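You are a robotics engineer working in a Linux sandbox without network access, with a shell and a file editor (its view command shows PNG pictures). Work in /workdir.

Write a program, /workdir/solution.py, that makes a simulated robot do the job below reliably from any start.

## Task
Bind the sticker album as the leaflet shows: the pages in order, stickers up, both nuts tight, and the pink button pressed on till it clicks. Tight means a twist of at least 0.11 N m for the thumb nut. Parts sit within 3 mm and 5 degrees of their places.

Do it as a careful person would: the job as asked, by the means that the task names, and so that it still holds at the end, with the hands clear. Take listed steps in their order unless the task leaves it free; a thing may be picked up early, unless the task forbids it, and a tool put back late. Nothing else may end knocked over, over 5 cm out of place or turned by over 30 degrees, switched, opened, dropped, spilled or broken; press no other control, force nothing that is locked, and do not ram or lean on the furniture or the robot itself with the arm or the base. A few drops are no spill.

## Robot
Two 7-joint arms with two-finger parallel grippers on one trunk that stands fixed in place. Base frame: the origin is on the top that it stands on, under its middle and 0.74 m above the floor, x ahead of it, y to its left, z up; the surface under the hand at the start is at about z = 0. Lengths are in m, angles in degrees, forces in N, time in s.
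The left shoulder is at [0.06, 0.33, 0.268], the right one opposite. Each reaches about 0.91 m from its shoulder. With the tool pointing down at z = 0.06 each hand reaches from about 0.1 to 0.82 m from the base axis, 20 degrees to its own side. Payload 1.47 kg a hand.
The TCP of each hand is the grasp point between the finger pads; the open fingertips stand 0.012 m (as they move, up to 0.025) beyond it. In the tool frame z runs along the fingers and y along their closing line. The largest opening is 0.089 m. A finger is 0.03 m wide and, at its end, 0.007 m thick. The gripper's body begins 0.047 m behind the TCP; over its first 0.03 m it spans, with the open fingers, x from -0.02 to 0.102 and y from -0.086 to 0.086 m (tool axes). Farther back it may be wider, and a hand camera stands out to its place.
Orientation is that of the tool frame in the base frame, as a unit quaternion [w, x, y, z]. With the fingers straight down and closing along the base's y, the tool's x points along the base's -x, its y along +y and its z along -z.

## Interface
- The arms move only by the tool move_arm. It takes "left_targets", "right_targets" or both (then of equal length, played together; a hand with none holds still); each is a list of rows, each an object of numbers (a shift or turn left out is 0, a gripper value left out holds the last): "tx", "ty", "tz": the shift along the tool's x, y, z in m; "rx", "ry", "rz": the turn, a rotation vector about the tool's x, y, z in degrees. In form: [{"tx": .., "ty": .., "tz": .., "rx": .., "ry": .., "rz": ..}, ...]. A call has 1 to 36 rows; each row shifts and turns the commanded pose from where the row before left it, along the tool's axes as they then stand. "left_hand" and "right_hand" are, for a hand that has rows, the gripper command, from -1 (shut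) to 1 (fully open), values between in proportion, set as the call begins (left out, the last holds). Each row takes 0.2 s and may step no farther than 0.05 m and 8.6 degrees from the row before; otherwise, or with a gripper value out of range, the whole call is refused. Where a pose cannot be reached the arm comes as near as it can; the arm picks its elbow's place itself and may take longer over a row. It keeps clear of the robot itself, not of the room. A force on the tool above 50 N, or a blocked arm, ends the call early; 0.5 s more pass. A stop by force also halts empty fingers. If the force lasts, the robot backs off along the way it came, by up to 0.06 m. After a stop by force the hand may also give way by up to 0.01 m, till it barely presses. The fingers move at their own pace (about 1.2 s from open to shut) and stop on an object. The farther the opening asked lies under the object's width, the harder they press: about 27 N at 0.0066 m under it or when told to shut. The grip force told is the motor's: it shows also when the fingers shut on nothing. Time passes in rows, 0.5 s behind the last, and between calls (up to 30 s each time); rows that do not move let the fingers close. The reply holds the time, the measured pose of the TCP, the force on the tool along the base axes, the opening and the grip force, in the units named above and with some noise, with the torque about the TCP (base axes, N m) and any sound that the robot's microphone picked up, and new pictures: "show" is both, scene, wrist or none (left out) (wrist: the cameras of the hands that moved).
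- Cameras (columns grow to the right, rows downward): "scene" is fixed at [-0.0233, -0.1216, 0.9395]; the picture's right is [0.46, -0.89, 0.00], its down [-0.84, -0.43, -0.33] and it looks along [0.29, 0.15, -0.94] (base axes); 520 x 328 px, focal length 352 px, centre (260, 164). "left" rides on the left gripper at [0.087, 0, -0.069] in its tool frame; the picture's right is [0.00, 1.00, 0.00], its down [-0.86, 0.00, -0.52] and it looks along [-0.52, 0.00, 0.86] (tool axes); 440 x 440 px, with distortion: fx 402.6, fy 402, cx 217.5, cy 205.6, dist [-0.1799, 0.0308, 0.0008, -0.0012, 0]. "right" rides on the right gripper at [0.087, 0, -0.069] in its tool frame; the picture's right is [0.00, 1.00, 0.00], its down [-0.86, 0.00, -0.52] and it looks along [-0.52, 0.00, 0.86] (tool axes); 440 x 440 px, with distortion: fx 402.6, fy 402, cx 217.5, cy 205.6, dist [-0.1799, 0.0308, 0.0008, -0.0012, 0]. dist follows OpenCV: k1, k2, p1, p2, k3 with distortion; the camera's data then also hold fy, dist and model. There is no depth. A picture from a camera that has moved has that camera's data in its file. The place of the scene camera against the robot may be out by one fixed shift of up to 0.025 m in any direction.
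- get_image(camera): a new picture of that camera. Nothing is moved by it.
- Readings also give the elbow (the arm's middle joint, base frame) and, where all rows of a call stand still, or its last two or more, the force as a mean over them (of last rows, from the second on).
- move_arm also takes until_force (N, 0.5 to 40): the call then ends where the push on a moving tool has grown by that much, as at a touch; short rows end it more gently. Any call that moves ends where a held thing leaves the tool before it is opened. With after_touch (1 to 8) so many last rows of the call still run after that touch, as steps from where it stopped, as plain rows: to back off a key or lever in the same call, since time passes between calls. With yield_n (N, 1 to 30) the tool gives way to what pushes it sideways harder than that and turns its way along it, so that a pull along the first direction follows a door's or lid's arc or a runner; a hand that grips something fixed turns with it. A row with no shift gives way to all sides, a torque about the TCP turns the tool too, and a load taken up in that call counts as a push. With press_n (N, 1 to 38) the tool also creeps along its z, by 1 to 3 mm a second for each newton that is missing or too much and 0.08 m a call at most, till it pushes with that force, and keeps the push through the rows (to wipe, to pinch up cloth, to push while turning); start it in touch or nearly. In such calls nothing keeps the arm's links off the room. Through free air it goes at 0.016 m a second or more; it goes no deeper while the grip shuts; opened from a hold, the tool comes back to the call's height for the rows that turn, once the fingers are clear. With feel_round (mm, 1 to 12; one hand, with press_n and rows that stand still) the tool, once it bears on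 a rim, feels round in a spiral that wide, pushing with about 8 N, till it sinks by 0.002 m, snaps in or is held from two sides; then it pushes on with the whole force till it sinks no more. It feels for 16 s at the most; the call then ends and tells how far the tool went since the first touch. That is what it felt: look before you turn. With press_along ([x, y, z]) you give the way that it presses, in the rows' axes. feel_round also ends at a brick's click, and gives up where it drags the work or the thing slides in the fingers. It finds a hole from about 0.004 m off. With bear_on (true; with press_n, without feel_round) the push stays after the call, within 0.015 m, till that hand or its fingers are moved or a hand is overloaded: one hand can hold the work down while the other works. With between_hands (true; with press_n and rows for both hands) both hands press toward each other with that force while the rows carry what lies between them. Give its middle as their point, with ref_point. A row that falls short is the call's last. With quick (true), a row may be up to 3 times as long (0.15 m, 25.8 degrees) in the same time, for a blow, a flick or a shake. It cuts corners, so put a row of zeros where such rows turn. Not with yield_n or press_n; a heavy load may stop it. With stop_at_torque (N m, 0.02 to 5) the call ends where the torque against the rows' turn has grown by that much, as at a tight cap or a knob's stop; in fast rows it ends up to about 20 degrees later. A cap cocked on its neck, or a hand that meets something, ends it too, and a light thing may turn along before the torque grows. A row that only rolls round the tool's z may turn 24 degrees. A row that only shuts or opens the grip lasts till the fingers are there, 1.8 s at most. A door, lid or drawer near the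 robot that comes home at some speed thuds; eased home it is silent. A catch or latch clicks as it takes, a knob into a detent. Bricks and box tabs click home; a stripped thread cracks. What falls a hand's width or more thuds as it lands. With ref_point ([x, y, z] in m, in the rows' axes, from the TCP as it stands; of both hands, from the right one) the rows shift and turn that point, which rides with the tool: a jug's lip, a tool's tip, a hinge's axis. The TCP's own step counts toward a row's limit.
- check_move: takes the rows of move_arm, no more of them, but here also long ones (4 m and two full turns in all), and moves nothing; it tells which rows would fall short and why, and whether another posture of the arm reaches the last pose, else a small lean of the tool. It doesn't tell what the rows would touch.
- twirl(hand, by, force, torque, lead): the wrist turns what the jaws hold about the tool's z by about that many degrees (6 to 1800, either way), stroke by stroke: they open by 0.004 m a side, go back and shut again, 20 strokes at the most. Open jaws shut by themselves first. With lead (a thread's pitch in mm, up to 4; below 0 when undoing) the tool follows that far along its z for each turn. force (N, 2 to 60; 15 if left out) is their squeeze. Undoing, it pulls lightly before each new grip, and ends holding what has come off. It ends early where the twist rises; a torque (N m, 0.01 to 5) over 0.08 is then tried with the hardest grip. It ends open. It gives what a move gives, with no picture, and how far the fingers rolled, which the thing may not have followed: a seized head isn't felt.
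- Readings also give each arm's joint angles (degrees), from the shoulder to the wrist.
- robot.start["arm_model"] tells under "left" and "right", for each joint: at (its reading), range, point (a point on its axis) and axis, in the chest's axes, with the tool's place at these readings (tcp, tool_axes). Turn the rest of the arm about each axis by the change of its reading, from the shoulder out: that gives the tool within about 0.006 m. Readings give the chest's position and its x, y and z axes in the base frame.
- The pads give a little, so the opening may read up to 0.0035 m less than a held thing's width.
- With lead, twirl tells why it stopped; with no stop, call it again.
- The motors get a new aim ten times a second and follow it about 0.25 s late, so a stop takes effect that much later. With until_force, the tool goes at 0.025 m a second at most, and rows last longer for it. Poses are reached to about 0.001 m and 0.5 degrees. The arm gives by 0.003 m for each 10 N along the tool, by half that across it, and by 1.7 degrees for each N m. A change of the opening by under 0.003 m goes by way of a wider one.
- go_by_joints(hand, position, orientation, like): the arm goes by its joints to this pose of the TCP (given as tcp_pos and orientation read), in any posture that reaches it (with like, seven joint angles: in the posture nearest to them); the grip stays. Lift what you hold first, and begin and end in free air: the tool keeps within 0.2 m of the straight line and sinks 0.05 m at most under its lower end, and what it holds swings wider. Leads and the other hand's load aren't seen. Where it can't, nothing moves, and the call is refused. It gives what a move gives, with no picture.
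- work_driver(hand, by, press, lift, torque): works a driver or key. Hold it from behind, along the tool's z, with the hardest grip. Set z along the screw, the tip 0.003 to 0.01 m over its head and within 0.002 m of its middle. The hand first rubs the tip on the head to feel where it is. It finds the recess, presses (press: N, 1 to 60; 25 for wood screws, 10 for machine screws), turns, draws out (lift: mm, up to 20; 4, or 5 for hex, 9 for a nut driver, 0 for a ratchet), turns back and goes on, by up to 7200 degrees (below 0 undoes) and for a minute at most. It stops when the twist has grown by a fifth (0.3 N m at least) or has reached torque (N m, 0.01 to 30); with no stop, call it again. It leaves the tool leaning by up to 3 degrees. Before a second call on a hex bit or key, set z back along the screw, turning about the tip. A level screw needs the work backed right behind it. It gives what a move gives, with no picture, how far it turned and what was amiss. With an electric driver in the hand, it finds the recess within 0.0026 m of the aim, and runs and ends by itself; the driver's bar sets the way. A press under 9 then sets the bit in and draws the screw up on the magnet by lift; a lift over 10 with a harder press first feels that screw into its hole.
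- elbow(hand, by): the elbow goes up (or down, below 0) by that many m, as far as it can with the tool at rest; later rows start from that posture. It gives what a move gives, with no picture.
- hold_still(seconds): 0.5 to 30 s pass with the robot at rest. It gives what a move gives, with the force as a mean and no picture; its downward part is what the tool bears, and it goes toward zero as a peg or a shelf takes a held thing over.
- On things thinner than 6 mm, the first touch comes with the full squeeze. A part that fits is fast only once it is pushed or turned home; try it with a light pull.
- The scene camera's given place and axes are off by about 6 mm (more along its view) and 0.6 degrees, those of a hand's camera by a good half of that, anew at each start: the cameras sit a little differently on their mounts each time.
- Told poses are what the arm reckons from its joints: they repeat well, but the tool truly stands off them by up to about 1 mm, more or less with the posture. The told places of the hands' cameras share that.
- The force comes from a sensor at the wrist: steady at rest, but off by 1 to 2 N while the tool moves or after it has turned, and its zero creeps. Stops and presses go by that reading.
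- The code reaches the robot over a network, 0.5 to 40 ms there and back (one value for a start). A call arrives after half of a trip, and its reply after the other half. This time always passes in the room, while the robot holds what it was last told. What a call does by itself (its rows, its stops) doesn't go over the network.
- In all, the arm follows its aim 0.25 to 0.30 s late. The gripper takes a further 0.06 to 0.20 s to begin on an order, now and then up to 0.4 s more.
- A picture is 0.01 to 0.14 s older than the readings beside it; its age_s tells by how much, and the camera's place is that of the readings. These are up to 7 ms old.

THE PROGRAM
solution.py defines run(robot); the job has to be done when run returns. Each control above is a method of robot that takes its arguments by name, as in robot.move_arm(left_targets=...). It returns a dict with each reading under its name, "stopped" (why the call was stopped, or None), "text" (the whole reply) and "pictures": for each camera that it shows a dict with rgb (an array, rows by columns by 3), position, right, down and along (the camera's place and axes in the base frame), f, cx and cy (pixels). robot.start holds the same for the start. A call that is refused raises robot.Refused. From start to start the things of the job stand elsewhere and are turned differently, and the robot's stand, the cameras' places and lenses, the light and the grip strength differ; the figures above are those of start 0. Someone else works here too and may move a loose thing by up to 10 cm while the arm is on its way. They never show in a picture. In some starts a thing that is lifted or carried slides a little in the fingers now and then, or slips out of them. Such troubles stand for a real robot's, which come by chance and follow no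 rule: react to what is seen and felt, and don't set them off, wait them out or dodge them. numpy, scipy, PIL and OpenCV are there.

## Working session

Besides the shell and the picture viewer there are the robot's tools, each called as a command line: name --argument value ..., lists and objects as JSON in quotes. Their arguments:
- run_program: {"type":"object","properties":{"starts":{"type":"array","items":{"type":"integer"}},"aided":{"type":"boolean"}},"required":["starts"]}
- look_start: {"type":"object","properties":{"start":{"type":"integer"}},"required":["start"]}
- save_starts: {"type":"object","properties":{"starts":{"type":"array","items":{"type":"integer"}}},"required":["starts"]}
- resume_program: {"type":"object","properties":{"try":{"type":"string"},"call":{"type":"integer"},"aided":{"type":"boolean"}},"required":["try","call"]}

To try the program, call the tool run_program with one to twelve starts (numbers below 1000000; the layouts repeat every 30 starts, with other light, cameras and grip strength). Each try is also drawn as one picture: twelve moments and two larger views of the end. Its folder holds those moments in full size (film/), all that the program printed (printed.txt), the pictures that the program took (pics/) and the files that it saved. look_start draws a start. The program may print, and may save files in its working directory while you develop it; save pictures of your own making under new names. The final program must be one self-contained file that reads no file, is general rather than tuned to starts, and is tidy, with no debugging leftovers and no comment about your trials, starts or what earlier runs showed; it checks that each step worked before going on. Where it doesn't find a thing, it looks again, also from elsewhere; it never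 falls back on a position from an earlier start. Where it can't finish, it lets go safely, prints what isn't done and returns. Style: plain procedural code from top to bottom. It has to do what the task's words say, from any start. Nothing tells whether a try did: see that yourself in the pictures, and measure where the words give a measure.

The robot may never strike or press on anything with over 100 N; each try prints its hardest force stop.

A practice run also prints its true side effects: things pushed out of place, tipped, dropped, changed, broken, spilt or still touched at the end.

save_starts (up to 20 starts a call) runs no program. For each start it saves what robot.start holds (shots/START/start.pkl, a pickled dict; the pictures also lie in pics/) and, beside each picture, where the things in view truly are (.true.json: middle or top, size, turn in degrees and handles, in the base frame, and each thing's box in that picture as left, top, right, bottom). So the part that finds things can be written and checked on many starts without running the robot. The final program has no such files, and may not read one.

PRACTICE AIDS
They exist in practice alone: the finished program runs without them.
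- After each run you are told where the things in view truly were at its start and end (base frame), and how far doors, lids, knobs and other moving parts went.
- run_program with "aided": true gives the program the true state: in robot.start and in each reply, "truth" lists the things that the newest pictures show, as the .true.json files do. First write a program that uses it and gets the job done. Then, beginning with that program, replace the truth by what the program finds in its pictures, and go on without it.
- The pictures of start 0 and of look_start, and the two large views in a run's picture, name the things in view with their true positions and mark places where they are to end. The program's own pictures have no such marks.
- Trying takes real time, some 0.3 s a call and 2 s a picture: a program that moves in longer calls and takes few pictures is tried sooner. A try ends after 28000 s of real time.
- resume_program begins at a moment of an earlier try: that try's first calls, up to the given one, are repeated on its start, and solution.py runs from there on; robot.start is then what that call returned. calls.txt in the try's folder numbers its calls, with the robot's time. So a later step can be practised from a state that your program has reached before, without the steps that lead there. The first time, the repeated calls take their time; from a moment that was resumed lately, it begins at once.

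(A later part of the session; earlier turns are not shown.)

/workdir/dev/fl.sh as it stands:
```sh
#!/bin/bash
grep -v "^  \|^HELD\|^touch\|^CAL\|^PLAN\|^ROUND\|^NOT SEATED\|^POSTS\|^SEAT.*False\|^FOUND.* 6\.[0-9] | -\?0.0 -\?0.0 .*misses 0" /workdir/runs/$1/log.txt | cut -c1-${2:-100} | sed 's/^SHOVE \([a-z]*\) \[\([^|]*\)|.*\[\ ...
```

```bash
cd /workdir; for s in 155 3 4; do echo == $s; dev/fl.sh 028_start$s 130 | tail -n +2 | awk '/misses [3-9]|misses 1[0-9]/{skip=1} /misses [0-2]$/{skip=0} !skip' | head -24; done;  c() { cut -c1-175 | sed 's/stopped in row \([0-9]*\) ([a-z]* hand): the force on.*/TOUCH/; s/el[-0-9.]* J4.*J5,6=[-0-9,]*//' | grep -v "swing\|park\|travel"; }; grep -m1 -A40 "^FOUND red \[3" runs/028_start3/log.txt | c | head -30
```

```text
== 155
DROP red at 25 [  0. -25.   0.]
SEAT red [-4.1 -24.8 20.2 | 3.8 -38.3 -0.6] 0.96 off 26.7 True
FOUND red [-4.7 -26.7 19.7 | 3.7 -38.8 -0.3] grips [] misses 0
SHOVE left 352.3 170.1 40.0 > 354.8 100.2 40.0 
FOUND red [-12.0 -35.3 2.7 | -0.1 0.3 -11.8] grips [(-56, np.float64(2.6)), (-36, np.float64(8.2))] misses 0
SEAT red [0.2 0.1 -0.8 | 0.0 -0.4 -0.3] 0.83 off 0.4 True
DROP orange at 7 [3. 6. 0.]
SEAT orange [-1.8 4.2 13.9 | 1.2 -25.4 -10.6] 0.96 off 9.5 True
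FOUND orange [-2.3 4.5 18.6 | 0.9 -25.7 -10.5] grips [(0, np.float64(6.3)), (-17, np.float64(7.7))] misses 0
SEAT orange [-6.2 7.2 12.3 | -0.0 -26.5 -17.4] 0.94 off 18.6 True
FOUND orange [-6.6 7.5 17.0 | -0.2 -27.1 -17.4] grips [(0, np.float64(8.3))] misses 1
SHOVE left 343.7 35.9 47.5 > 360.8 103.8 47.5 
FOUND orange [-6.2 9.2 16.9 | -0.3 -27.5 -17.5] grips [] misses 2
SHOVE left 356.5 210.4 42.5 > 345.5 166.8 42.5 
FOUND orange [52.5 7.3 24.3 | 5.4 12.4 65.7] grips [(3, 0), (-14, 0), (-33, 0)] misses 0
PUT BACK orange [-0.7 -0.4 -15.4 | 5.5 12.5 65.4]
SEAT orange [0.4 0.6 -0.8 | 0.5 0.1 -0.0] 0.98 off 0.7 True
DROP yellow at 5 [-2. -5.  0.]
SEAT yellow [-13.6 -5.5 -0.5 | -0.1 -0.5 -1.0] 1.00 off 15.4 True
FOUND yellow [-13.5 -5.0 8.2 | -0.2 -0.5 -1.1] grips [(-56, np.float64(7.7))] misses 0
FOUND yellow [-13.0 -4.5 6.7 | 0.0 -0.0 -1.0] grips [] misses 1
FOUND yellow [-13.2 -4.9 8.5 | -0.4 -0.5 -1.2] grips [(-56, np.float64(7.3))] misses 2
SHOVE left 323.4 21.8 45.0 > 324.3 66.7 45.0 
== 3
DROP red at 57 [  1. -57.   0.]
SEAT red [-2.5 -53.1 19.5 | 2.8 -38.8 -4.6] 0.99 off 54.6 True
FOUND red [-3.3 -56.9 18.4 | 2.6 -39.4 -4.5] grips [] misses 0
SHOVE left 307.8 39.4 44.9 > 306.5 -30.6 44.9 
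FOUND red [0.5 -102.5 11.3 | -5.7 -6.2 -0.7] grips [(-1, 0), (-18, 0), (16, 0)] misses 0
PUT BACK red [-0.6 -0.0 -7.7 | -22.2 -3.7 -2.0]
SEAT red [0.0 1.2 1.2 | 0.5 -0.4 0.9] 0.83 off 1.6 True
FOUND red [0.1 0.6 5.3 | -2.0 0.1 0.2] grips [(-1, np.float64(5.6)), (-18, np.float64(5.0)), (16, np.float64(6.2))] misses 0
FOUND red [0.1 0.5 5.5 | -2.0 0.3 0.2] grips [(0, np.float64(5.5)), (-17, np.float64(4.9)), (17, np.float64(6.1))] misses 1
FOUND red [0.1 0.5 5.6 | -1.9 0.3 -0.0] grips [(0, np.float64(5.4)), (-17, np.float64(4.8)), (17, np.float64(6.0))] misses 2
== 4
FOUND red [2.8 -225.8 5.5 | -0.0 0.0 -0.0] grips [(0, 0), (-17, 0), (17, 0)] misses 0
DROP red at 3 [ 0. -3.  0.]
SEAT red [-4.2 -3.9 18.9 | 0.5 -37.4 -6.2] 0.96 off 11.5 True
FOUND red [-4.7 -5.2 19.3 | -0.1 -38.0 -5.6] grips [] misses 0
SHOVE left 360.6 142.5 41.1 > 356.0 72.6 41.1 
FOUND red [-8.7 -23.6 2.5 | 0.1 0.0 -10.2] grips [] misses 0
FOUND red [-8.7 -23.6 2.6 | 0.1 0.0 -10.2] grips [] misses 1
FOUND red [-8.7 -23.5 2.6 | 0.1 0.0 -10.2] grips [] misses 2
FOUND red [3.2 -225.2 6.5 | -0.0 -0.0 0.1] grips [(0, 0), (-17, 0), (17, 0)] misses 0
  .39 64s r take_flat<bind_flat [324.4 -214.9 54.3] y-90 s0 e [-0.3 -0.3  0.1] F [0.1, 0.2, 0.1] g61.5/0  
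  .40 66s r feel<take_flat [325.0 -214.7 34.0] y-90 s0 e [ 0.3 -0.1 -0.2] F [0.3, 0.0, 0.1] g61.5/0  
  .41 67s r set_gap<take_flat [325.0 -214.7 34.1] y-90 s0 e [ 0.3 -0.1 -0.1] F [-0.3, -0.3, 0.3] g52.0/28  
  .42 68s r rise<take_flat [324.9 -214.8 44.6] y-90 s0 e [ 0.2 -0.2  0.5] F [0.4, -0.1, -0.1] g52.0/28  
  .43 69s r rise<thread_flat [324.6 -215.0 77.2] y-90 s0 e [-0.1 -0.4  0.1] F [0.2, -0.2, -0.3] g52.0/28  
  .44 71s r carry<thread_flat [322.1 -45.2 76.1] y-90 s0 e [-0.6  1.1 -1. ] F [0.2, 0.0, -0.3] g52.0/28  
DROP red at 57 [  1. -57.   0.]
  .45 72s r set_gap<thread_flat [322.2 -46.2 76.3] y-90 s0 e [-0.5  0.1 -0.8] F [0.0, -0.2, -0.2] g58.7/0  
  .46 73s r rise<seat_miss [322.5 -46.1 94.5] y-90 s0 e [-0.2  0.2 -0.5] F [-0.1, -0.1, -0.2] g58.7/0  
  .47 74s r seat_miss<is_seated [321.6 21.9 109.3] y-90 s0 e [-0.1  0.2 -0.7] F [0.3, 0.2, -0.4] g88.7/0  
  .48 75s r look<seat_miss [321.6 22.0 109.6] y-90 s0 e [-0.1  0.3 -0.4] F [-0.1, -0.1, -0.4] g88.7/0  
  PIC 13
POSTS 0.2 0.2  0.50
  FIT 13 red [323.1 7.4 10.4 | -0.7 -1.0 0.5] 0.28 203
  FIT 13 red [319.1 -42.5 34.9 | 2.8 -38.8 -4.7] 0.99 203
SEAT red [-2.5 -53.1 19.5 | 2.8 -38.8 -4.6] 0.99 off 54.6 True
NOT SEATED red
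  .49 78s l set_gap<sightings [449.8 410.6 380.3] y90 s0 e [-0.2 -0.3  0.3] F [0.1, -0.4, 0.0] g88.5/0  
  .53 84s l look<sightings [321.9 -123.7 299.7] y90 s0 e [ 0.3  0.1 -0.3] F [0.3, -0.4, 0.2] g88.5/0  
  PIC 14
  .57 91s r look<measure_flat [317.9 -42.6 109.8] y-90 s0 e [-0.1  0.1 -0.2] F [0.0, 0.3, -0.2] g88.7/0  
  PIC 15
  FIT 15 red [318.3 -46.4 31.4 | 2.6 -39.5 -4.5] 0.96 203
FOUND red [-3.3 -56.9 18.4 | 2.6 -39.4 -4.5] grips [] misses 0
SHOVE left [307.8 39.4 44.9 | -0.0 0.0 -1.1] [306.5 -30.6 44.9 | -0.0 0.0 -1.1]
  .58 94s l set_gap<shove [449.8 410.9 379.7] y90 s0 e [-0.2  0.3 -0.3] F [0.2, -0.3, 0.2] g0.0/16  
  .63 110s l feel<shove [307.8 39.3 43.3] y179 s0 e [-0.  -0.1  1.4] F [0.2, 0.1, -0.1] g0.0/16  
  .64 110s l shove<<genexpr> [307.6 39.6 47.5] y179 s0 e [-0.2  0.2  1.6] F [0.1, -0.1, -0.2] g0.0/16  
  .65 116s l feel<shove [306.6 -30.2 47.6] y179 s0 e [0.1 0.4 1.7] F [-0.1, 0.2, 0.1] g0.0/16  
```

```bash
cd /workdir && grep -B4 "^SEAT red \[0.0 1.2" runs/028_start3/log.txt | cut -c1-120;  grep -B5 "^FOUND red \[0.1 0.6\|^FOUND red \[0.5 -102\|^PUT BACK red" runs/028_start3/log.txt | grep "PIC\|FIT\|HELD"; grep -B6 "^FOUND orange \[52.5" runs/028_start155/log.txt | grep PIC
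```

```text
  PIC 25
POSTS 0.4 0.4  1.00
  FIT 25 red [321.7 11.7 16.7 | 0.5 -0.4 0.9] 0.83 203
  FIT 25 red [321.7 11.8 16.8 | 0.6 -0.4 0.9] 0.82 203
SEAT red [0.0 1.2 1.2 | 0.5 -0.4 0.9] 0.83 off 1.6 True
  PIC 17
  FIT 17 red [322.1 -91.9 24.3 | -5.7 -6.2 -0.7] 0.96 203
  FIT 18 red [322.1 17.2 59.3 | 0.6 -0.4 0.2] 0.29 162
  FIT 18 red [322.4 -2.4 59.0 | 1.0 0.7 -0.0] 0.44 144
  FIT 18 red [321.1 15.9 69.5 | 15.6 -6.5 -0.4] 0.49 168
  FIT 18 red [321.7 9.6 66.1 | -16.4 2.4 -2.4] 0.85 97
HELD red [1.3 -2.8 7.1 | -21.9 -4.8 92.0]
  PIC 27
  FIT 27 red [321.6 11.5 18.1 | -2.0 0.1 0.3] 0.89 203
  FIT 27 red [321.7 11.6 19.5 | 0.0 -0.0 0.1] 0.68 203
  PIC 34
  PIC 35
```

```bash
cd /workdir; wc -l src/*.py; cat build.sh; cat src/00_head.py src/10_arm.py
```

```text
  132 src/00_head.py
  240 src/10_arm.py
   66 src/15_room.py
  413 src/20_see.py
  296 src/30_flat.py
  134 src/40_small.py
  170 src/50_round.py
   94 src/60_fasten.py
   37 src/90_run.py
   39 src/95_dbg.py
 1621 total
#!/bin/bash
cd /workdir
if [ "$1" = final ]; then cat src/[0-8]*.py src/90_run.py | grep -v '#DBG' > solution.py; else cat src/*.py $1 > solution.py; fi
python3 -c "import ast;ast.parse(open('solution.py').read())" && wc -l solution.py
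"""Binds the sticker album: six pages, cover, spine bar, two thumb nuts, press button.

Poses are 4 x 4 matrices in the base frame. A flat part's frame lies in the middle of its top
face, x toward its holes, y along its length. Lengths are in m, angles in degrees.
"""
from contextlib import suppress
from itertools import chain, product

import cv2
import numpy as np
from scipy.optimize import least_squares

# The parts, as the leaflet orders them. Each page has its index tab at its own place.
PAGES = ('red', 'orange', 'yellow', 'green', 'blue', 'purple')
FLATS = PAGES + ('cover', 'bar')
TAB_Y = dict(zip(PAGES, (0.05, 0.03, 0.01, -0.01, -0.03, -0.05)))
HALF_LENGTH = 0.06
HALF_WIDTH = dict.fromkeys(PAGES + ('cover', 'back'), 0.026) | {'bar': 0.009}
THICK = dict.fromkeys(PAGES, 0.0025) | {'cover': 0.003, 'bar': 0.006, 'back': 0.0037}
POST_X, POST_Y, POST_HEIGHT, POST_RADIUS = 0.017, 0.04, 0.033, 0.002
STUD_X, STUD_Y, STUD_HEIGHT = -0.012, -0.042, 0.005
# Radius and height of the rims that make up a round part, from its bore's end on.
PROFILE = {'nut': ((0.0067, 0), (0.0093, 0.0039), (0.0094, 0.0118), (0.004, 0.0128)),
           'button': ((0.0083, 0), (0.0091, 0.0084), (0.0063, 0.0112), (0.002, 0.012))}
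HEIGHT = {'nut': 0.013, 'button': 0.012}
DIAMETER = {'nut': 0.019, 'button': 0.018}
NUT_PITCH, NUT_TORQUE = 0.8, 0.16  # mm and N m
BOARD_Z = 0.009
BOARD_HALF = (0.16, 0.295)
SUPPORT_HEIGHT = 0.008
LEAFLET_FOOT, LEAFLET_SLOPE = 0.18, 1.37
WALL_Y = -0.54
# Hue, its spread and the range of saturation of each part in a white-balanced picture.
COLOUR = {'red': (0, 10, 0.4, 1), 'orange': (29, 11, 0.48, 1), 'yellow': (54, 11, 0.42, 1),
          'green': (135, 22, 0.25, 1), 'blue': (215, 13, 0.35, 1), 'purple': (266, 18, 0.25, 1),
          'cover': (188, 14, 0.35, 1), 'back': (188, 14, 0.35, 1), 'bar': (-8, 29, 0.08, 0.46),
          'nut': (44, 13, 0.42, 1), 'button': (333, 24, 0.16, 0.55)}

# The robot. SIDE is the sign of y on a hand's own side.
SIDE = {'left': 1, 'right': -1}
OTHER = {'left': 'right', 'right': 'left'}
FULL_GAP = 0.0888
FINGER_HALF = 0.015
GAPS = (0.0, 0.013, 0.022, 0.031, 0.044, 0.053, 0.062, 0.071, 0.0888)
TIP_DEPTHS = (0.0254, 0.0254, 0.0253, 0.0248, 0.0237, 0.0225, 0.0206, 0.0185, 0.0123)
TIP_GIVE = 0.0015
TRAVEL_Z = 0.15
STATIONS = (0, -0.017, 0.017, -0.036, 0.036, -0.056, 0.056)  # where along a flat part to grip
ASKEW, STEEP = 10, 28  # the most that a flat part may lean to be threaded, and to be gripped
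# An elbow swings outward when the arm is folded far or the tool leans; a wall stands on the right.
ELBOW_OUT, ELBOW_MARGIN = {'left': 0.45, 'right': 0.355}, {'left': 2, 'right': 12}

S = {}


class Trouble(Exception):
    """A step that could not be done."""


# ---------------------------------------------------------------- geometry

def rot(vector):
    return cv2.Rodrigues(np.asarray(vector, float))[0]


def rotvec(matrix):
    return cv2.Rodrigues(np.ascontiguousarray(matrix))[0].ravel()


def rot_z(angle):
    return rot([0, 0, np.radians(angle)])


def frame(position, rotation=np.eye(3)):
    pose = np.eye(4)
    pose[:3, :3], pose[:3, 3] = rotation, position
    return pose


def inverse(pose):
    return frame(-pose[:3, :3].T @ pose[:3, 3], pose[:3, :3].T)


def apply(pose, points):
    return np.asarray(points, float) @ pose[:3, :3].T + pose[:3, 3]


def nudge(pose, change):
    return pose @ frame(change[:3], rot(change[3:6]))


def shifted(pose, shift):
    return frame(pose[:3, 3] + shift, pose[:3, :3])


def at_height(pose, z):
    return shifted(pose, [0, 0, z - pose[2, 3]])


def grid(xs, ys):
    return np.array([[x, y, 0.0] for x in xs for y in ys])


def unit(vector):
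    return np.asarray(vector, float) / np.linalg.norm(vector)


def wrap(angle):
    return (angle + 180) % 360 - 180


def heading(vector):
    return np.degrees(np.arctan2(vector[1], vector[0]))


def slant(axis):
    return np.degrees(np.arccos(np.clip(axis[2], -1, 1)))


def tool_pose(position, yaw, lean=0.0):
    """Fingers down, the camera looking toward yaw; lean tips the fingers that way too."""
    return frame(position, rot_z(yaw) @ np.diag([-1.0, 1, -1]) @ rot([0, -np.radians(lean), 0]))


def tool_yaw(pose):
    return wrap(heading(pose[:3, 1]) - 90)


def tip_depth(gap):
    """How far the fingertips stand beyond the TCP."""
    return float(np.interp(gap, GAPS, TIP_DEPTHS))


# ---------------------------------------------------------------- arm model

def shoulder(hand):
    return np.array([0.06, 0.33 * SIDE[hand]])


def arm_at(hand, joints):
    """The TCP's pose and each joint's point and axis at these joint angles."""
    model = S['robot'].start['arm_model'][hand]
    pose, points, axes = frame(S['robot'].start['chest position']), [], []
    for rest, point, axis, angle in zip(model['at'], model['point'], model['axis'], joints):
        points.append(apply(pose, point))
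        axes.append(pose[:3, :3] @ unit(axis))
        turn = rot(unit(axis) * np.radians(angle - rest))
        pose = pose @ frame(point - turn @ point, turn)
    tcp = pose @ frame(model['tcp'], np.transpose(model['tool_axes']))
    return tcp, np.array(points), np.array(axes)


def azimuth(hand, position):
    """The direction from the shoulder, counted toward the other arm."""
    return -SIDE[hand] * heading(position[:2] - shoulder(hand))


def wrist_roll(hand, pose):
    """About what the last joint reads in this pose."""
    return wrap(azimuth(hand, pose[:3, 3]) + SIDE[hand] * tool_yaw(pose) - 180)


def joints_for(hand, pose, first):
    """The joint angles for a pose with the first joint given, or None."""
    joints = np.array([first, -5, azimuth(hand, pose[:3, 3]) - first, 125, 0, 50,
                       wrist_roll(hand, pose)])
    for _ in range(40):
        tcp, points, axes = arm_at(hand, joints)
        error = np.r_[pose[:3, 3] - tcp[:3, 3], 0.3 * rotvec(pose[:3, :3] @ tcp[:3, :3].T)]
        if np.abs(error).max() < 3e-4:
            low, high = np.transpose(S['robot'].start['arm_model'][hand]['range'])
            margin = np.array([5, 5, 5, ELBOW_MARGIN[hand], 5, 5, 8])
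            return joints if np.all((joints > low + margin) & (joints < high - margin)) else None
        jac = np.vstack([np.cross(axes, tcp[:3, 3] - points).T, 0.3 * axes.T])[:, 1:]
        step = np.linalg.solve(jac.T @ jac + 1e-4 * np.eye(6), jac.T @ error)
        joints[1:] += np.degrees(step * min(1, 0.4 / np.abs(step).max()))
    return None


def posture(hand, poses):
    """Joint angles for the first pose from which all poses are reached with the elbow up and
    not swung outward, or None."""
    bearing = azimuth(hand, poses[-1][:3, 3])
    if hand == 'right' and bearing < 55 and slant(-poses[-1][:3, 2]) > 1:
        return None
    for first in 0.6 * bearing + np.array([0, -10, 10, -20, 20, -30, 30]):
        found = []
        for pose in poses:
            joints = joints_for(hand, pose, first)
            if joints is None:
                break
            elbow = arm_at(hand, joints)[1][3]
            if SIDE[hand] * elbow[1] > ELBOW_OUT[hand] or elbow[2] < 0.3:
                break
            found.append(joints)
        else:
            return found[0]
    return None


# ---------------------------------------------------------------- moving

def tool(hand):
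    """The measured pose of the TCP."""
    quat = unit(S['reading'][hand + '_orientation'])
    half = np.arctan2(np.linalg.norm(quat[1:]), quat[0])
    return frame(S['reading'][hand + '_tcp_pos'], rot(2 * quat[1:] / np.sinc(half / np.pi)))


def gap(hand):
    return S['reading'][hand + '_finger_gap']


def force(hand):
    return np.array(S['reading'][hand + '_wrist_force'])


def holds(hand):
    """Whether the fingers press on something."""
    return S['reading'][hand + '_gripper_force'] > 3 and gap(hand) > 0.006


def note(hand, reply, aim=None):
    """Keeps a reply, the commanded pose, from which the next rows count, and whether the button
    was last heard to snap on or to pop off."""
    S['reading'], heard = reply, str(reply.get('heard'))
    if 'snap' in heard or 'pop' in heard:
        S['clicked'] = heard.rfind('snap') > heard.rfind('pop')
    now = tool(hand)
    if aim is not None:
        miss = inverse(now) @ aim
        if np.linalg.norm(miss[:3, 3]) < 0.004 and np.linalg.norm(rotvec(miss[:3, :3])) < 0.035:
            now = aim
    S['aim'][hand] = now
    dbg_call(hand, reply, aim)  #DBG
    if 'arm was blocked' in (reply['stopped'] or ''):
        raise Trouble(f'the {hand} arm met something')
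    return reply


def follow(hand, poses, **options):
    """Moves through closely spaced poses; ends at the first stop."""
    for start in range(0, len(poses), 36):
        path = [S['aim'][hand]] + poses[start:start + 36]
        rows = []
        for last, pose in zip(path, path[1:]):
            step = inverse(last) @ pose
            values = np.r_[step[:3, 3], np.degrees(rotvec(step[:3, :3]))]
            rows.append(dict(zip(('tx', 'ty', 'tz', 'rx', 'ry', 'rz'), map(float, values))))
        reply = S['robot'].move_arm(**{hand + '_targets': rows}, **options)
        aim = path[-1]
        if "on the row's line" in reply['text']:
            way = unit(aim[:3, 3] - path[0][:3, 3] + 1e-9)
            aim = shifted(aim, way * (way @ (reply[hand + '_tcp_pos'] - aim[:3, 3])))
        elif reply['stopped'] or 'press_n' in options or 'out of reach' in reply['text']:
            aim = None
        note(hand, reply, aim)
        if aim is not path[-1]:
            break
    return reply


def line(hand, start, end, step):
    """Poses along a straight line; the wrist turns the way round that its joint allows."""
    spin = wrap(tool_yaw(end) - tool_yaw(start))
    swing = azimuth(hand, end[:3, 3]) - azimuth(hand, start[:3, 3])
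    if abs(spin) > 30 and abs(wrist_roll(hand, start) + swing + SIDE[hand] * spin) > 180:
        spin -= 360 * np.sign(spin)
    rest = rotvec(start[:3, :3].T @ rot_z(-spin) @ end[:3, :3])
    shift = end[:3, 3] - start[:3, 3]
    count = int(np.ceil(max(np.linalg.norm(shift) / step,
                            (abs(spin) + np.degrees(np.linalg.norm(rest))) / 8, 1)))
    return [frame(start[:3, 3] + s * shift, rot_z(s * spin) @ start[:3, :3] @ rot(s * rest))
            for s in np.arange(1, count + 1) / count]


def glide(hand, pose, step=0.03, **options):
    return follow(hand, line(hand, S['aim'][hand], pose, step), **options)


def feel(hand, pose, push=4, step=0.003):
    """Goes toward a pose; tells whether something was touched on the way."""
    return bool(glide(hand, pose, step, until_force=push)['stopped'])


def rise(hand, z, step=0.03):
    if S['aim'][hand][2, 3] < z - 0.002:
        glide(hand, at_height(S['aim'][hand], z), step)


def settle(hand, pose, tolerance=0.0005):
    """Goes to a pose and trims away what the joints leave over."""
    glide(hand, pose, 0.01)
    for _ in range(5):
        miss = pose[:3, 3] - tool(hand)[:3, 3]
        if np.linalg.norm(miss * [1, 1, 0.6]) < tolerance:
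            break
        S['aim'][hand] = shifted(pose, -0.6 * miss)
        glide(hand, pose)


def jaws(hand, width):
    """The option that sets the fingers to a width during a move."""
    return {hand + '_hand': float(np.clip(2 * width / FULL_GAP - 1, -1, 1))}


def set_gap(hand, width):
    if abs(gap(hand) - width) > 0.001:
        follow(hand, [S['aim'][hand]], **jaws(hand, width))


def swing(hand, pose, joints):
    """Goes by the joints, through free air; failing that, along a line."""
    turn = rotvec(pose[:3, :3])
    half = np.linalg.norm(turn) / 2
    quat = np.r_[np.cos(half), turn / 2 * np.sinc(half / np.pi)]
    try:
        note(hand, S['robot'].go_by_joints(hand=hand, position=pose[:3, 3].tolist(),
                                           orientation=quat.tolist(), like=joints.tolist()), pose)
    except S['robot'].Refused:
        print('REFUSED', sys.exc_info()[1], fmt(pose))  #DBG
        glide(hand, pose, until_force=10)


def is_at(hand, pose):
    miss = inverse(tool(hand)) @ pose
    return np.linalg.norm(miss[:3, 3]) < 0.006 and np.linalg.norm(rotvec(miss[:3, :3])) < 0.05


def park(hand):
    """Takes a hand high and out of the other's way."""
    side = SIDE[hand]
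    y = max(0.34, side * S['middle'][1] + 0.4) if 'middle' in S else 0.36
    pose = tool_pose([0.45, side * y, 0.38], 90 * side)
    if np.linalg.norm(tool(hand)[:3, 3] - pose[:3, 3]) > 0.03:
        rise(hand, TRAVEL_Z)
        swing(hand, pose, posture(hand, [pose]))


def travel(hand, pose, then=()):
    """Brings a hand to a pose from above, in a posture that also suits the poses to come. Tells
    whether it got there."""
    high = at_height(pose, max(pose[2, 3], TRAVEL_Z))
    joints = posture(hand, [high, pose, *then])
    if joints is None:
        return False
    park(OTHER[hand])
    rise(hand, TRAVEL_Z)
    swing(hand, high, joints)
    if pose[2, 3] < high[2, 3] and is_at(hand, high):
        glide(hand, pose)
    return is_at(hand, pose)


def reaches(hand, pose):
    return posture(hand, [at_height(pose, max(pose[2, 3], TRAVEL_Z)), pose]) is not None


def carry(hand, pose):
    """Takes what the hand holds along a level line that keeps off the arm's own base."""
    poses = line(hand, S['aim'][hand], pose, 0.025)
    least = min(0.24, *(np.linalg.norm(p[:2, 3] - shoulder(hand)) for p in (poses[0], pose)))
    for p in poses:
        out = p[:2, 3] - shoulder(hand)
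        p[:2, 3] = shoulder(hand) + unit(out) * max(least, np.linalg.norm(out))
    follow(hand, poses)


def hands_for(position):
    """Both hands, the better placed one first."""
    return sorted(SIDE, key=lambda hand: abs(np.linalg.norm(position[:2] - shoulder(hand)) - 0.36))
```

```bash
cd /workdir; cat src/15_room.py src/30_flat.py
```

```text
# ---------------------------------------------------------------- the room

def floor_at(points, margin=0.0):
    """The height of the board or, beside it, of the table."""
    return BOARD_Z * np.all(np.abs(points[..., :2] - S['middle'][:2]) - margin < BOARD_HALF, axis=-1)


def tall_at(points):
    """The height of the leaning leaflet, the wall, the trunk and the arms' bases."""
    x, y = (points[:, :2] - S['middle'][:2]).T
    height = np.clip((x - S['leaflet']) * LEAFLET_SLOPE, 0, 0.28) * (np.abs(y) < 0.33)
    height[y < WALL_Y] = 1.0
    for x_most, y_most, top in ((0.085, 0.05, 0.12), (0.045, 0.045, 1.0)):
        height[(points[:, 0] < x_most) & (np.abs(points[:, 1]) < y_most)] = top
    for hand in SIDE:
        distance = np.linalg.norm(points[:, :2] - shoulder(hand), axis=1)
        height[distance < np.interp(points[:, 2], [0.12, 0.2], [0.072, 0.11])] = 1.0
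    return height


def low_at(points, margin):
    """The height of the board and of what stands on it, each thing widened by a margin."""
    height, z = floor_at(points, margin), S['middle'][2]
    boxes = [(pose, 0, y, 0.019, 0.006, BOARD_Z + SUPPORT_HEIGHT)
             for pose in S['home'].values() for y in (-0.025, 0.025)]
    album, top = S['album']['left'], z + S['stack'] + 0.0015
    cover = min(top, z + stack_height('bar') + 0.0015)
    boxes += [(album, 0, 0, 0.035, 0.069, z + 0.0003), (album, -0.003, 0, 0.031, 0.062, cover),
              (album, POST_X, 0, 0.01, 0.062, top),
              (album, STUD_X, STUD_Y, 0.004, 0.004, cover + STUD_HEIGHT)]
    boxes += [(album, POST_X, y, 0.004, 0.004, z + POST_HEIGHT) for y in (-POST_Y, POST_Y)]
    boxes += [(frame(place), 0, 0, 0.011, 0.011, place[2] + 0.01)
              for place in S['others'] + S['fixed']]
    for pose, x, y, half_x, half_y, level in boxes:
        outside = np.abs(apply(inverse(pose), points)[:, :2] - [x, y]) - [half_x, half_y]
        height = np.maximum(height, level * np.all(outside < margin, axis=1))
    return height


def hand_points(opening):
    """Points on the outside of the fingers, the gripper and the wrist, in the tool's frame."""
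    tip, across = tip_depth(opening), np.linspace(-FINGER_HALF, FINGER_HALF, 7)
    parts = [grid(across, [-opening / 2 - thick, opening / 2 + thick]) + [0, 0, tip - up]
             for thick, up in ((-0.004, 0), (0, 0), (0.004, 0), (0.008, 0), (0.013, 0.016), (0.03, 0.04))]
    parts += [grid(np.linspace(-0.02, 0.102, 7), np.linspace(-0.086, 0.086, 9)) + [0, 0, z]
              for z in (-0.047, -0.077)]
    parts += [grid([-0.06, 0, 0.06, 0.12], [-0.05, 0, 0.05]) + [0, 0, z]
              for z in (-0.11, -0.16, -0.22)]
    return np.vstack(parts)


def clearance(pose, opening, margin):
    """How far the hand at a pose is above the things under it. Behind the fingers, where its
    points lie far apart, the margin is wider."""
    local = hand_points(opening)
    margin = margin + np.interp(-local[:, 2:], (0.04, 0.047, 0.11), (0, 0.01, 0.025))
    points = apply(pose, local)
    return (points[:, 2] - np.maximum(tall_at(points), low_at(points, margin))).min()


def has_room(pose, opening):
    """Whether the hand at a pose is clear of the tall things."""
    points = apply(pose, hand_points(opening))
    return np.all(np.maximum(points[:, 2], 0) >= tall_at(points))

# ---------------------------------------------------------------- pages, cover and bar

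def stack_height(name):
    """The height of the stack under this part, over the album's back."""
    return sum(THICK[below] for below in FLATS[:FLATS.index(name)])


def seat(hand, name):
    """Where a part belongs."""
    return S['album'][hand] @ frame([POST_X if name == 'bar' else 0, 0,
                                     stack_height(name) + THICK[name]])


def facing(name, pose, way=(1, 0, 0)):
    """The bar fits either way round; of its two frames this is the one whose x points that way."""
    return pose @ frame([0, 0, 0], rot_z(180 * (name == 'bar' and pose[:3, 0] @ way < 0)))


def flat_grip(name, pose, station, yaw):
    """The upright tool's pose across a part's width at a station along it, the fingertips well
    below its underside."""
    edges = apply(pose, grid([-HALF_WIDTH[name], HALF_WIDTH[name]], [station]))
    tips = edges[:, 2].min() - THICK[name] - (0.003 if name == 'bar' else 0.0055)
    z = tips + tip_depth(2 * HALF_WIDTH[name])
    return tool_pose([*edges.mean(0)[:2], z], heading(pose[:3, 1]) - 90 + yaw)


def flat_grips(name, pose, hands, turns=(90, -90)):
    """Yields the grips with which a part can be both taken and put in, as the hand, its turn
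    against the part and the tool's pose. None of them meets the index tab."""
    for station, turn, hand in product(STATIONS, turns, hands):
        take = flat_grip(name, pose, station, turn * SIDE[hand])
        put = flat_grip(name, seat(hand, name), station, turn * SIDE[hand])
        if (abs(station - TAB_Y.get(name, 1)) > 0.0255 and has_room(take, 0.07)
                and posture(hand, [at_height(take, TRAVEL_Z), at_height(take, 0.1), take]) is not None
                and posture(hand, [put]) is not None):
            yield hand, turn, take


def span(name, pose):
    """A part's width as seen from above."""
    return 2 * HALF_WIDTH[name] * np.hypot(*pose[:2, 0])


def free_grips(hand, turn, name, pose):
    """The tool's poses that grip a part and nothing under it, the deepest first, each with how far
    the things around keep it from its full depth."""
    grips = []
    for _, _, take in flat_grips(name, pose, [hand], [turn]):
        short = -min(0, *(clearance(take, span(name, pose) + more, 0.001) for more in (0.01, -0.01)))
        if short < 0.0085 and abs(pose[2, 0]) < np.sin(np.radians(STEEP)):
            grips.append((take, short))
    return sorted(grips, key=lambda grip: grip[1] + np.linalg.norm((grip[0] - pose)[:2, 3]) / 20)


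def shove_ways(name, pose):
    """Yields strokes of the shut fingers that push a part along its length, as the hand and the
    tool's first and last pose. Those that lead away from the album come first."""
    along, low = unit(pose[:3, 1] * [1, 1, 0]), -np.copysign(HALF_WIDTH[name], pose[2, 0])
    away = np.copysign(1, along @ (pose[:3, 3] - S['middle']))
    for sign, stroke, share in product((away, -away), (0.07, 0.045), (0.6, 1, 0, 1.3, -0.6, -1, -1.3)):
        band = np.clip(share * low + np.array([-FINGER_HALF, FINGER_HALF]), -abs(low), abs(low))
        top = apply(pose, grid(band, [-sign * HALF_LENGTH]))[:, 2].max()
        start = apply(pose, [share * low, -sign * (HALF_LENGTH + 0.025), 0])
        ways = []
        for hand, turn in product(SIDE, (90, -90)):
            path = [tool_pose(start + sign * along * way, heading(along) + turn)
                    for way in np.linspace(0, stroke, 10)]
            z = max(p[2, 3] - clearance(p, 0, 0.002) for p in path)
            first, last = at_height(path[0], z), at_height(path[-1], z)
            if z - tip_depth(0) < top - 0.0015 and reaches(hand, first) and reaches(hand, last):
                ways.append((hand, first, last))
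        if ways:
            yield min(ways, key=lambda way: abs(wrist_roll(*way[:2])))


def shove(hand, first, last):
    """Goes down behind a part and pushes it. Tells whether the fingers got down."""
    print('SHOVE', hand, fmt(first), fmt(last))  #DBG
    set_gap(hand, 0)
    if not travel(hand, at_height(first, max(0.11, first[2, 3] + 0.03)), [first, last]):
        return False
    touched = feel(hand, shifted(first, [0, 0, -0.003]), 4, 0.002)
    down = tool(hand)[2, 3] < first[2, 3] + 0.002
    if down:
        glide(hand, shifted(S['aim'][hand], [0, 0, 0.0005 if touched else 0.004]))
        feel(hand, at_height(last, S['aim'][hand][2, 3]), 6)
        glide(hand, shifted(S['aim'][hand], 0.004 * unit(first[:3, 3] - last[:3, 3])))
    rise(hand, 0.11, 0.01)
    return down


def measure_flat(hand, name, guess):
    """The exact pose of a part that lies under the hand, or None."""
    pic = look(hand)
    near = [pose for pose in spot_flats(pic, name)
            if np.linalg.norm(pose[:3, 3] - guess[:3, 3]) < 0.03]
    pose = facing(name, (near + [guess])[0], guess[:3, 0])
    pose, score = fit_flat(pic, name, pose, (0.005, 0.005, 0.005, 4, 4, 5), reaches=(10, 5, 3))
    if slant(pose[:3, 2]) < 4 and abs(pose[2, 3] - rest_height(name)) < 0.005:
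        eye = camera(pic)[:3, 3]
        place = eye + (pose[:3, 3] - eye) * (rest_height(name) - eye[2]) / (pose[2, 3] - eye[2])
        level, fit = fit_flat(pic, name, frame(place, rot_z(heading(pose[:3, 0]))),
                              (0.005, 0.005, 0.0001, 0.05, 0.05, 5), reaches=(5, 3))
        if fit > score - 0.15:
            pose, score = level, max(fit, score)
    return pose if score > 0.55 and shows_margin(pic, name, pose) else None


def find_flat(name):
    """Looks for a part, and then at it from close by. Gives the hand that stands over it, its turn
    against the part and the part's exact pose."""
    for guess in sightings(lambda pic: spot_flats(pic, name)):
        guess = facing(name, guess)
        for hand, turn, take in flat_grips(name, guess, hands_for(guess[:3, 3])):
            z = max(0.11, guess[2, 3] + 0.075)
            hover = at_height(flat_grip(name, guess, 0, turn * SIDE[hand]), z)
            set_gap(hand, FULL_GAP)
            if travel(hand, hover, [take]) or travel(hand, at_height(take, z), [take]):
                pose = measure_flat(hand, name, guess)
                if pose is not None:
                    return hand, turn, pose
                break
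    raise Trouble(f'the {name} part was not found')


def take_flat(hand, name, pose, take, short):
    """Picks up a part that lies under the hand. Where the fingertips cannot get below it they
    press only lightly, lest they ride up over its edges. Gives its pose in the hand, or None."""
    width, across = 2 * HALF_WIDTH[name], span(name, pose)
    top = take[2, 3] + 0.02 + width * abs(pose[2, 0]) + 0.03 * abs(pose[2, 1])
    glide(hand, at_height(take, top), **jaws(hand, across + 0.01))
    growth = tip_depth(across) - tip_depth(gap(hand))
    touched = feel(hand, shifted(take, [0, 0, max(0, short - 0.0012)]))
    if touched:
        glide(hand, shifted(S['aim'][hand], [0, 0, growth - 0.0005]))
    squeeze = 0.0037 if touched or short > 0.003 else 0.012
    if tool(hand)[2, 3] < take[2, 3] + 0.009:
        set_gap(hand, across - squeeze)
        if holds(hand) and across - 0.005 < gap(hand) < width + 0.003:
            held = inverse(tool(hand)) @ pose
            S['home'].setdefault(name, pose)
            rise(hand, tool(hand)[2, 3] + 0.01, 0.005)
            return held
        set_gap(hand, width + 0.01)
    rise(hand, 0.1, 0.01)
    return None


def measure_held(hand, name, held):
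    """The pose of a flat part in the hand, where it may have slid, or None."""
    pic = look(hand)
    kept, kept_score = fit_flat(pic, name, tool(hand) @ held, (0.002, 0.005, 0.0005, 0.5, 2, 2),
                                reaches=(10, 5, 3))
    best, best_score = kept, kept_score + 0.08 * (kept_score > 0.7)
    for slide, sink, tip in ((0, 0, 0), (0, -0.004, 0), (0.006, 0, 0), (-0.006, 0, 0), (0, 0, 8),
                             (0, 0, -8), (0, 0.004, 0), (0.013, 0, 0), (-0.013, 0, 0),
                             (0, 0, 17), (0, 0, -17)):
        if best_score > 0.9:
            break
        guess = tool(hand) @ held @ frame([0, slide, sink], rot([np.radians(tip), 0, 0]))
        pose, score = fit_flat(pic, name, guess, (0.002, 0.01, 0.004, 10, 4, 2))
        if score > best_score:
            best, best_score = pose, score
    return inverse(tool(hand)) @ best if best_score > 0.6 else None


def tips_height(hand, pose):
    """The height of the lowest fingertip corner with the tool at a pose."""
    reach = gap(hand) / 2 + 0.007
    corners = grid([-FINGER_HALF, FINGER_HALF], [-reach, reach]) + [0, 0, tip_depth(gap(hand))]
    return apply(pose, corners)[:, 2].min()


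def put_back(hand, name, held):
    """Lays the held part down where it was first found."""
    upright = tool_pose([0, 0, 0], tool_yaw(S['aim'][hand]))
    part, home = upright @ held, S['home'][name]
    turn = rot_z(heading(home[:3, 1]) - heading(part[:3, 1]))
    pose = frame(home[:3, 3], turn) @ shifted(upright, -part[:3, 3])
    hang = abs(part[2, 0]) * HALF_WIDTH[name] + abs(part[2, 1]) * HALF_LENGTH
    z = S['middle'][2] + POST_HEIGHT + 0.018 + hang - part[2, 3]
    print('PUT BACK', name, fmt(part))  #DBG
    rise(hand, z, 0.01)
    if holds(hand):
        carry(hand, at_height(pose, z))
    if holds(hand):
        glide(hand, shifted(pose, [0, 0, hang + 0.012]), 0.01)
        feel(hand, shifted(pose, [0, 0, -0.004]))


def thread_flat(hand, name, held):
    """Lowers the held part over the posts, till the fingertips are just above the stack. One that
    sits askew in the fingers, or will not go on, is put back."""
    target = seat(hand, name)
    tips = S['album'][hand][2, 3] + POST_HEIGHT
    over = at_height(S['album'][hand], tips + THICK[name] + 0.014)
    for offset in ((0, 0), (0, 0), (0, 0.0012), (0, -0.0012), (0.0012, 0), (-0.0012, 0)):
        if not holds(hand) or slant(-held[:3, 2]) > ASKEW:
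            break
        rise(hand, (over @ inverse(held))[2, 3], 0.01)
        if holds(hand):
            carry(hand, over @ inverse(held))
        seen = measure_held(hand, name, held) if holds(hand) else None
        if seen is None:
            break
        held = seen
        print('HELD', name, fmt(inverse(held)))  #DBG
        if slant(-held[:3, 2]) > ASKEW:
            break
        aim = shifted(target, [*offset, 0]) @ inverse(held)
        start = shifted(aim, [0, 0, tips + THICK[name] + 0.002 - target[2, 3]])
        glide(hand, shifted(start, [0, 0, 0.008]), 0.01)
        if not feel(hand, start, 5, 0.004):
            settle(hand, start)
            if not feel(hand, shifted(start, [0, 0, -0.008]), 7, 0.001):
                short = target[2, 3] - THICK[name] + 0.001 - tips_height(hand, aim)
                feel(hand, shifted(aim, [0, 0, max(short, 0)]), 7, 0.003)
                return
        print('BLOCKED', name)  #DBG
        rise(hand, start[2, 3] + 0.012, 0.004)
    if holds(hand):
        put_back(hand, name, held)


def press_on(hand, pose, top, push):
    """Presses on a part with shut fingertips. Gives how far it stands above the given top."""
    pose = at_height(pose, top + tip_depth(0))
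    above = S['middle'][2] + POST_HEIGHT + 0.016 + tip_depth(0)
    rise(hand, above, 0.01)
    glide(hand, at_height(pose, above))
    set_gap(hand, 0)
    feel(hand, shifted(pose, [0, 0, -0.005]), push, 0.001)
    proud = tool(hand)[2, 3] - pose[2, 3] + TIP_GIVE
    print('HOME %.1f' % (proud * 1000), S['clicked'])  #DBG
    rise(hand, 0.1)
    return proud


def seat_miss(hand, name):
    """Looks at the album. Gives a part's pose against its place if it is on both posts, or None."""
    rise(hand, 0.095, 0.01)
    glide(hand, view_pose(seat(hand, name)[:3, 3], tool_yaw(S['aim'][hand]), 0.11),
          **jaws(hand, FULL_GAP))
    pic = look(hand)
    track_posts(pic)
    target = seat(hand, name)
    pose, score = fit_flat(pic, name, target, (0.003, 0.003, 0.003, 3, 3, 3), True, (6, 4, 3))
    for guess in spot_flats(pic, name):
        other, fit = fit_flat(pic, name, facing(name, guess), (0.003, 0.003, 0.003, 3, 3, 3), True)
        if fit > score + 0.05 and np.linalg.norm(other[:3, 3] - target[:3, 3]) < 0.15:
            pose, score = other, fit
    miss = inverse(target) @ pose
    holes = grid([0 if name == 'bar' else POST_X], [-POST_Y, POST_Y])
    off = np.linalg.norm((apply(miss, holes) - holes)[:, :2], axis=1).max()
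    print('SEAT', name, fmt(miss), '%.2f' % score, 'off %.1f' % (off * 1000), shows_margin(pic, name, pose))  #DBG
    return miss if score > 0.55 and off < 0.0035 and shows_margin(pic, name, pose, (-1, 1)) else None


def is_seated(hand, name):
    """Whether a part lies in its place. One that hangs on the posts is pressed down."""
    miss = seat_miss(hand, name)
    if miss is None or abs(miss[2, 3]) < 0.0022 and slant(miss[:3, 2]) < 2.5:
        return miss is not None
    between = tool_pose(apply(S['album'][hand], [POST_X, 0, 0]), tool_yaw(S['aim'][hand]))
    return (abs(press_on(hand, between, seat(hand, name)[2, 3], 6)) < 0.002
            and seat_miss(hand, name) is not None)


def bind_flat(name):
    """Puts a page, the cover or the bar on the posts. One that leans too steeply to be gripped, or
    leaves the fingers no room, is first pushed clear. While it stays put, other ways are tried."""
    last, misses = np.zeros(3), 0
    for _ in range(16):
        hand, turn, pose = find_flat(name)
        misses = misses + 1 if np.linalg.norm(pose[:3, 3] - last) < 0.01 else 0
        last, grips = pose[:3, 3], free_grips(hand, turn, name, pose)[:3]
        print('FOUND', name, fmt(inverse(S['album'][hand]) @ pose), 'grips', [(round((inverse(pose) @ t)[1, 3] * 1000), round(s * 1000, 1)) for t, s in grips], 'misses', misses)  #DBG
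        choice = misses % (len(grips) + 2)
        if choice >= len(grips):
            ways = list(shove_ways(name, pose))
            skip = 5 * (misses - len(grips)) % max(len(ways), 1)
            any(shove(*way) for way in ways[skip:] + ways[:skip])
        else:
            held = take_flat(hand, name, pose, *grips[choice])
            if held is not None:
                thread_flat(hand, name, held)
                if holds(hand):
                    set_gap(hand, gap(hand) + 0.008)
                if is_seated(hand, name):
                    S['stack'] += THICK[name]
                    return
        print('NOT SEATED', name)  #DBG
        S['views'] = []
    raise Trouble(f'the {name} part is not on the posts')
```

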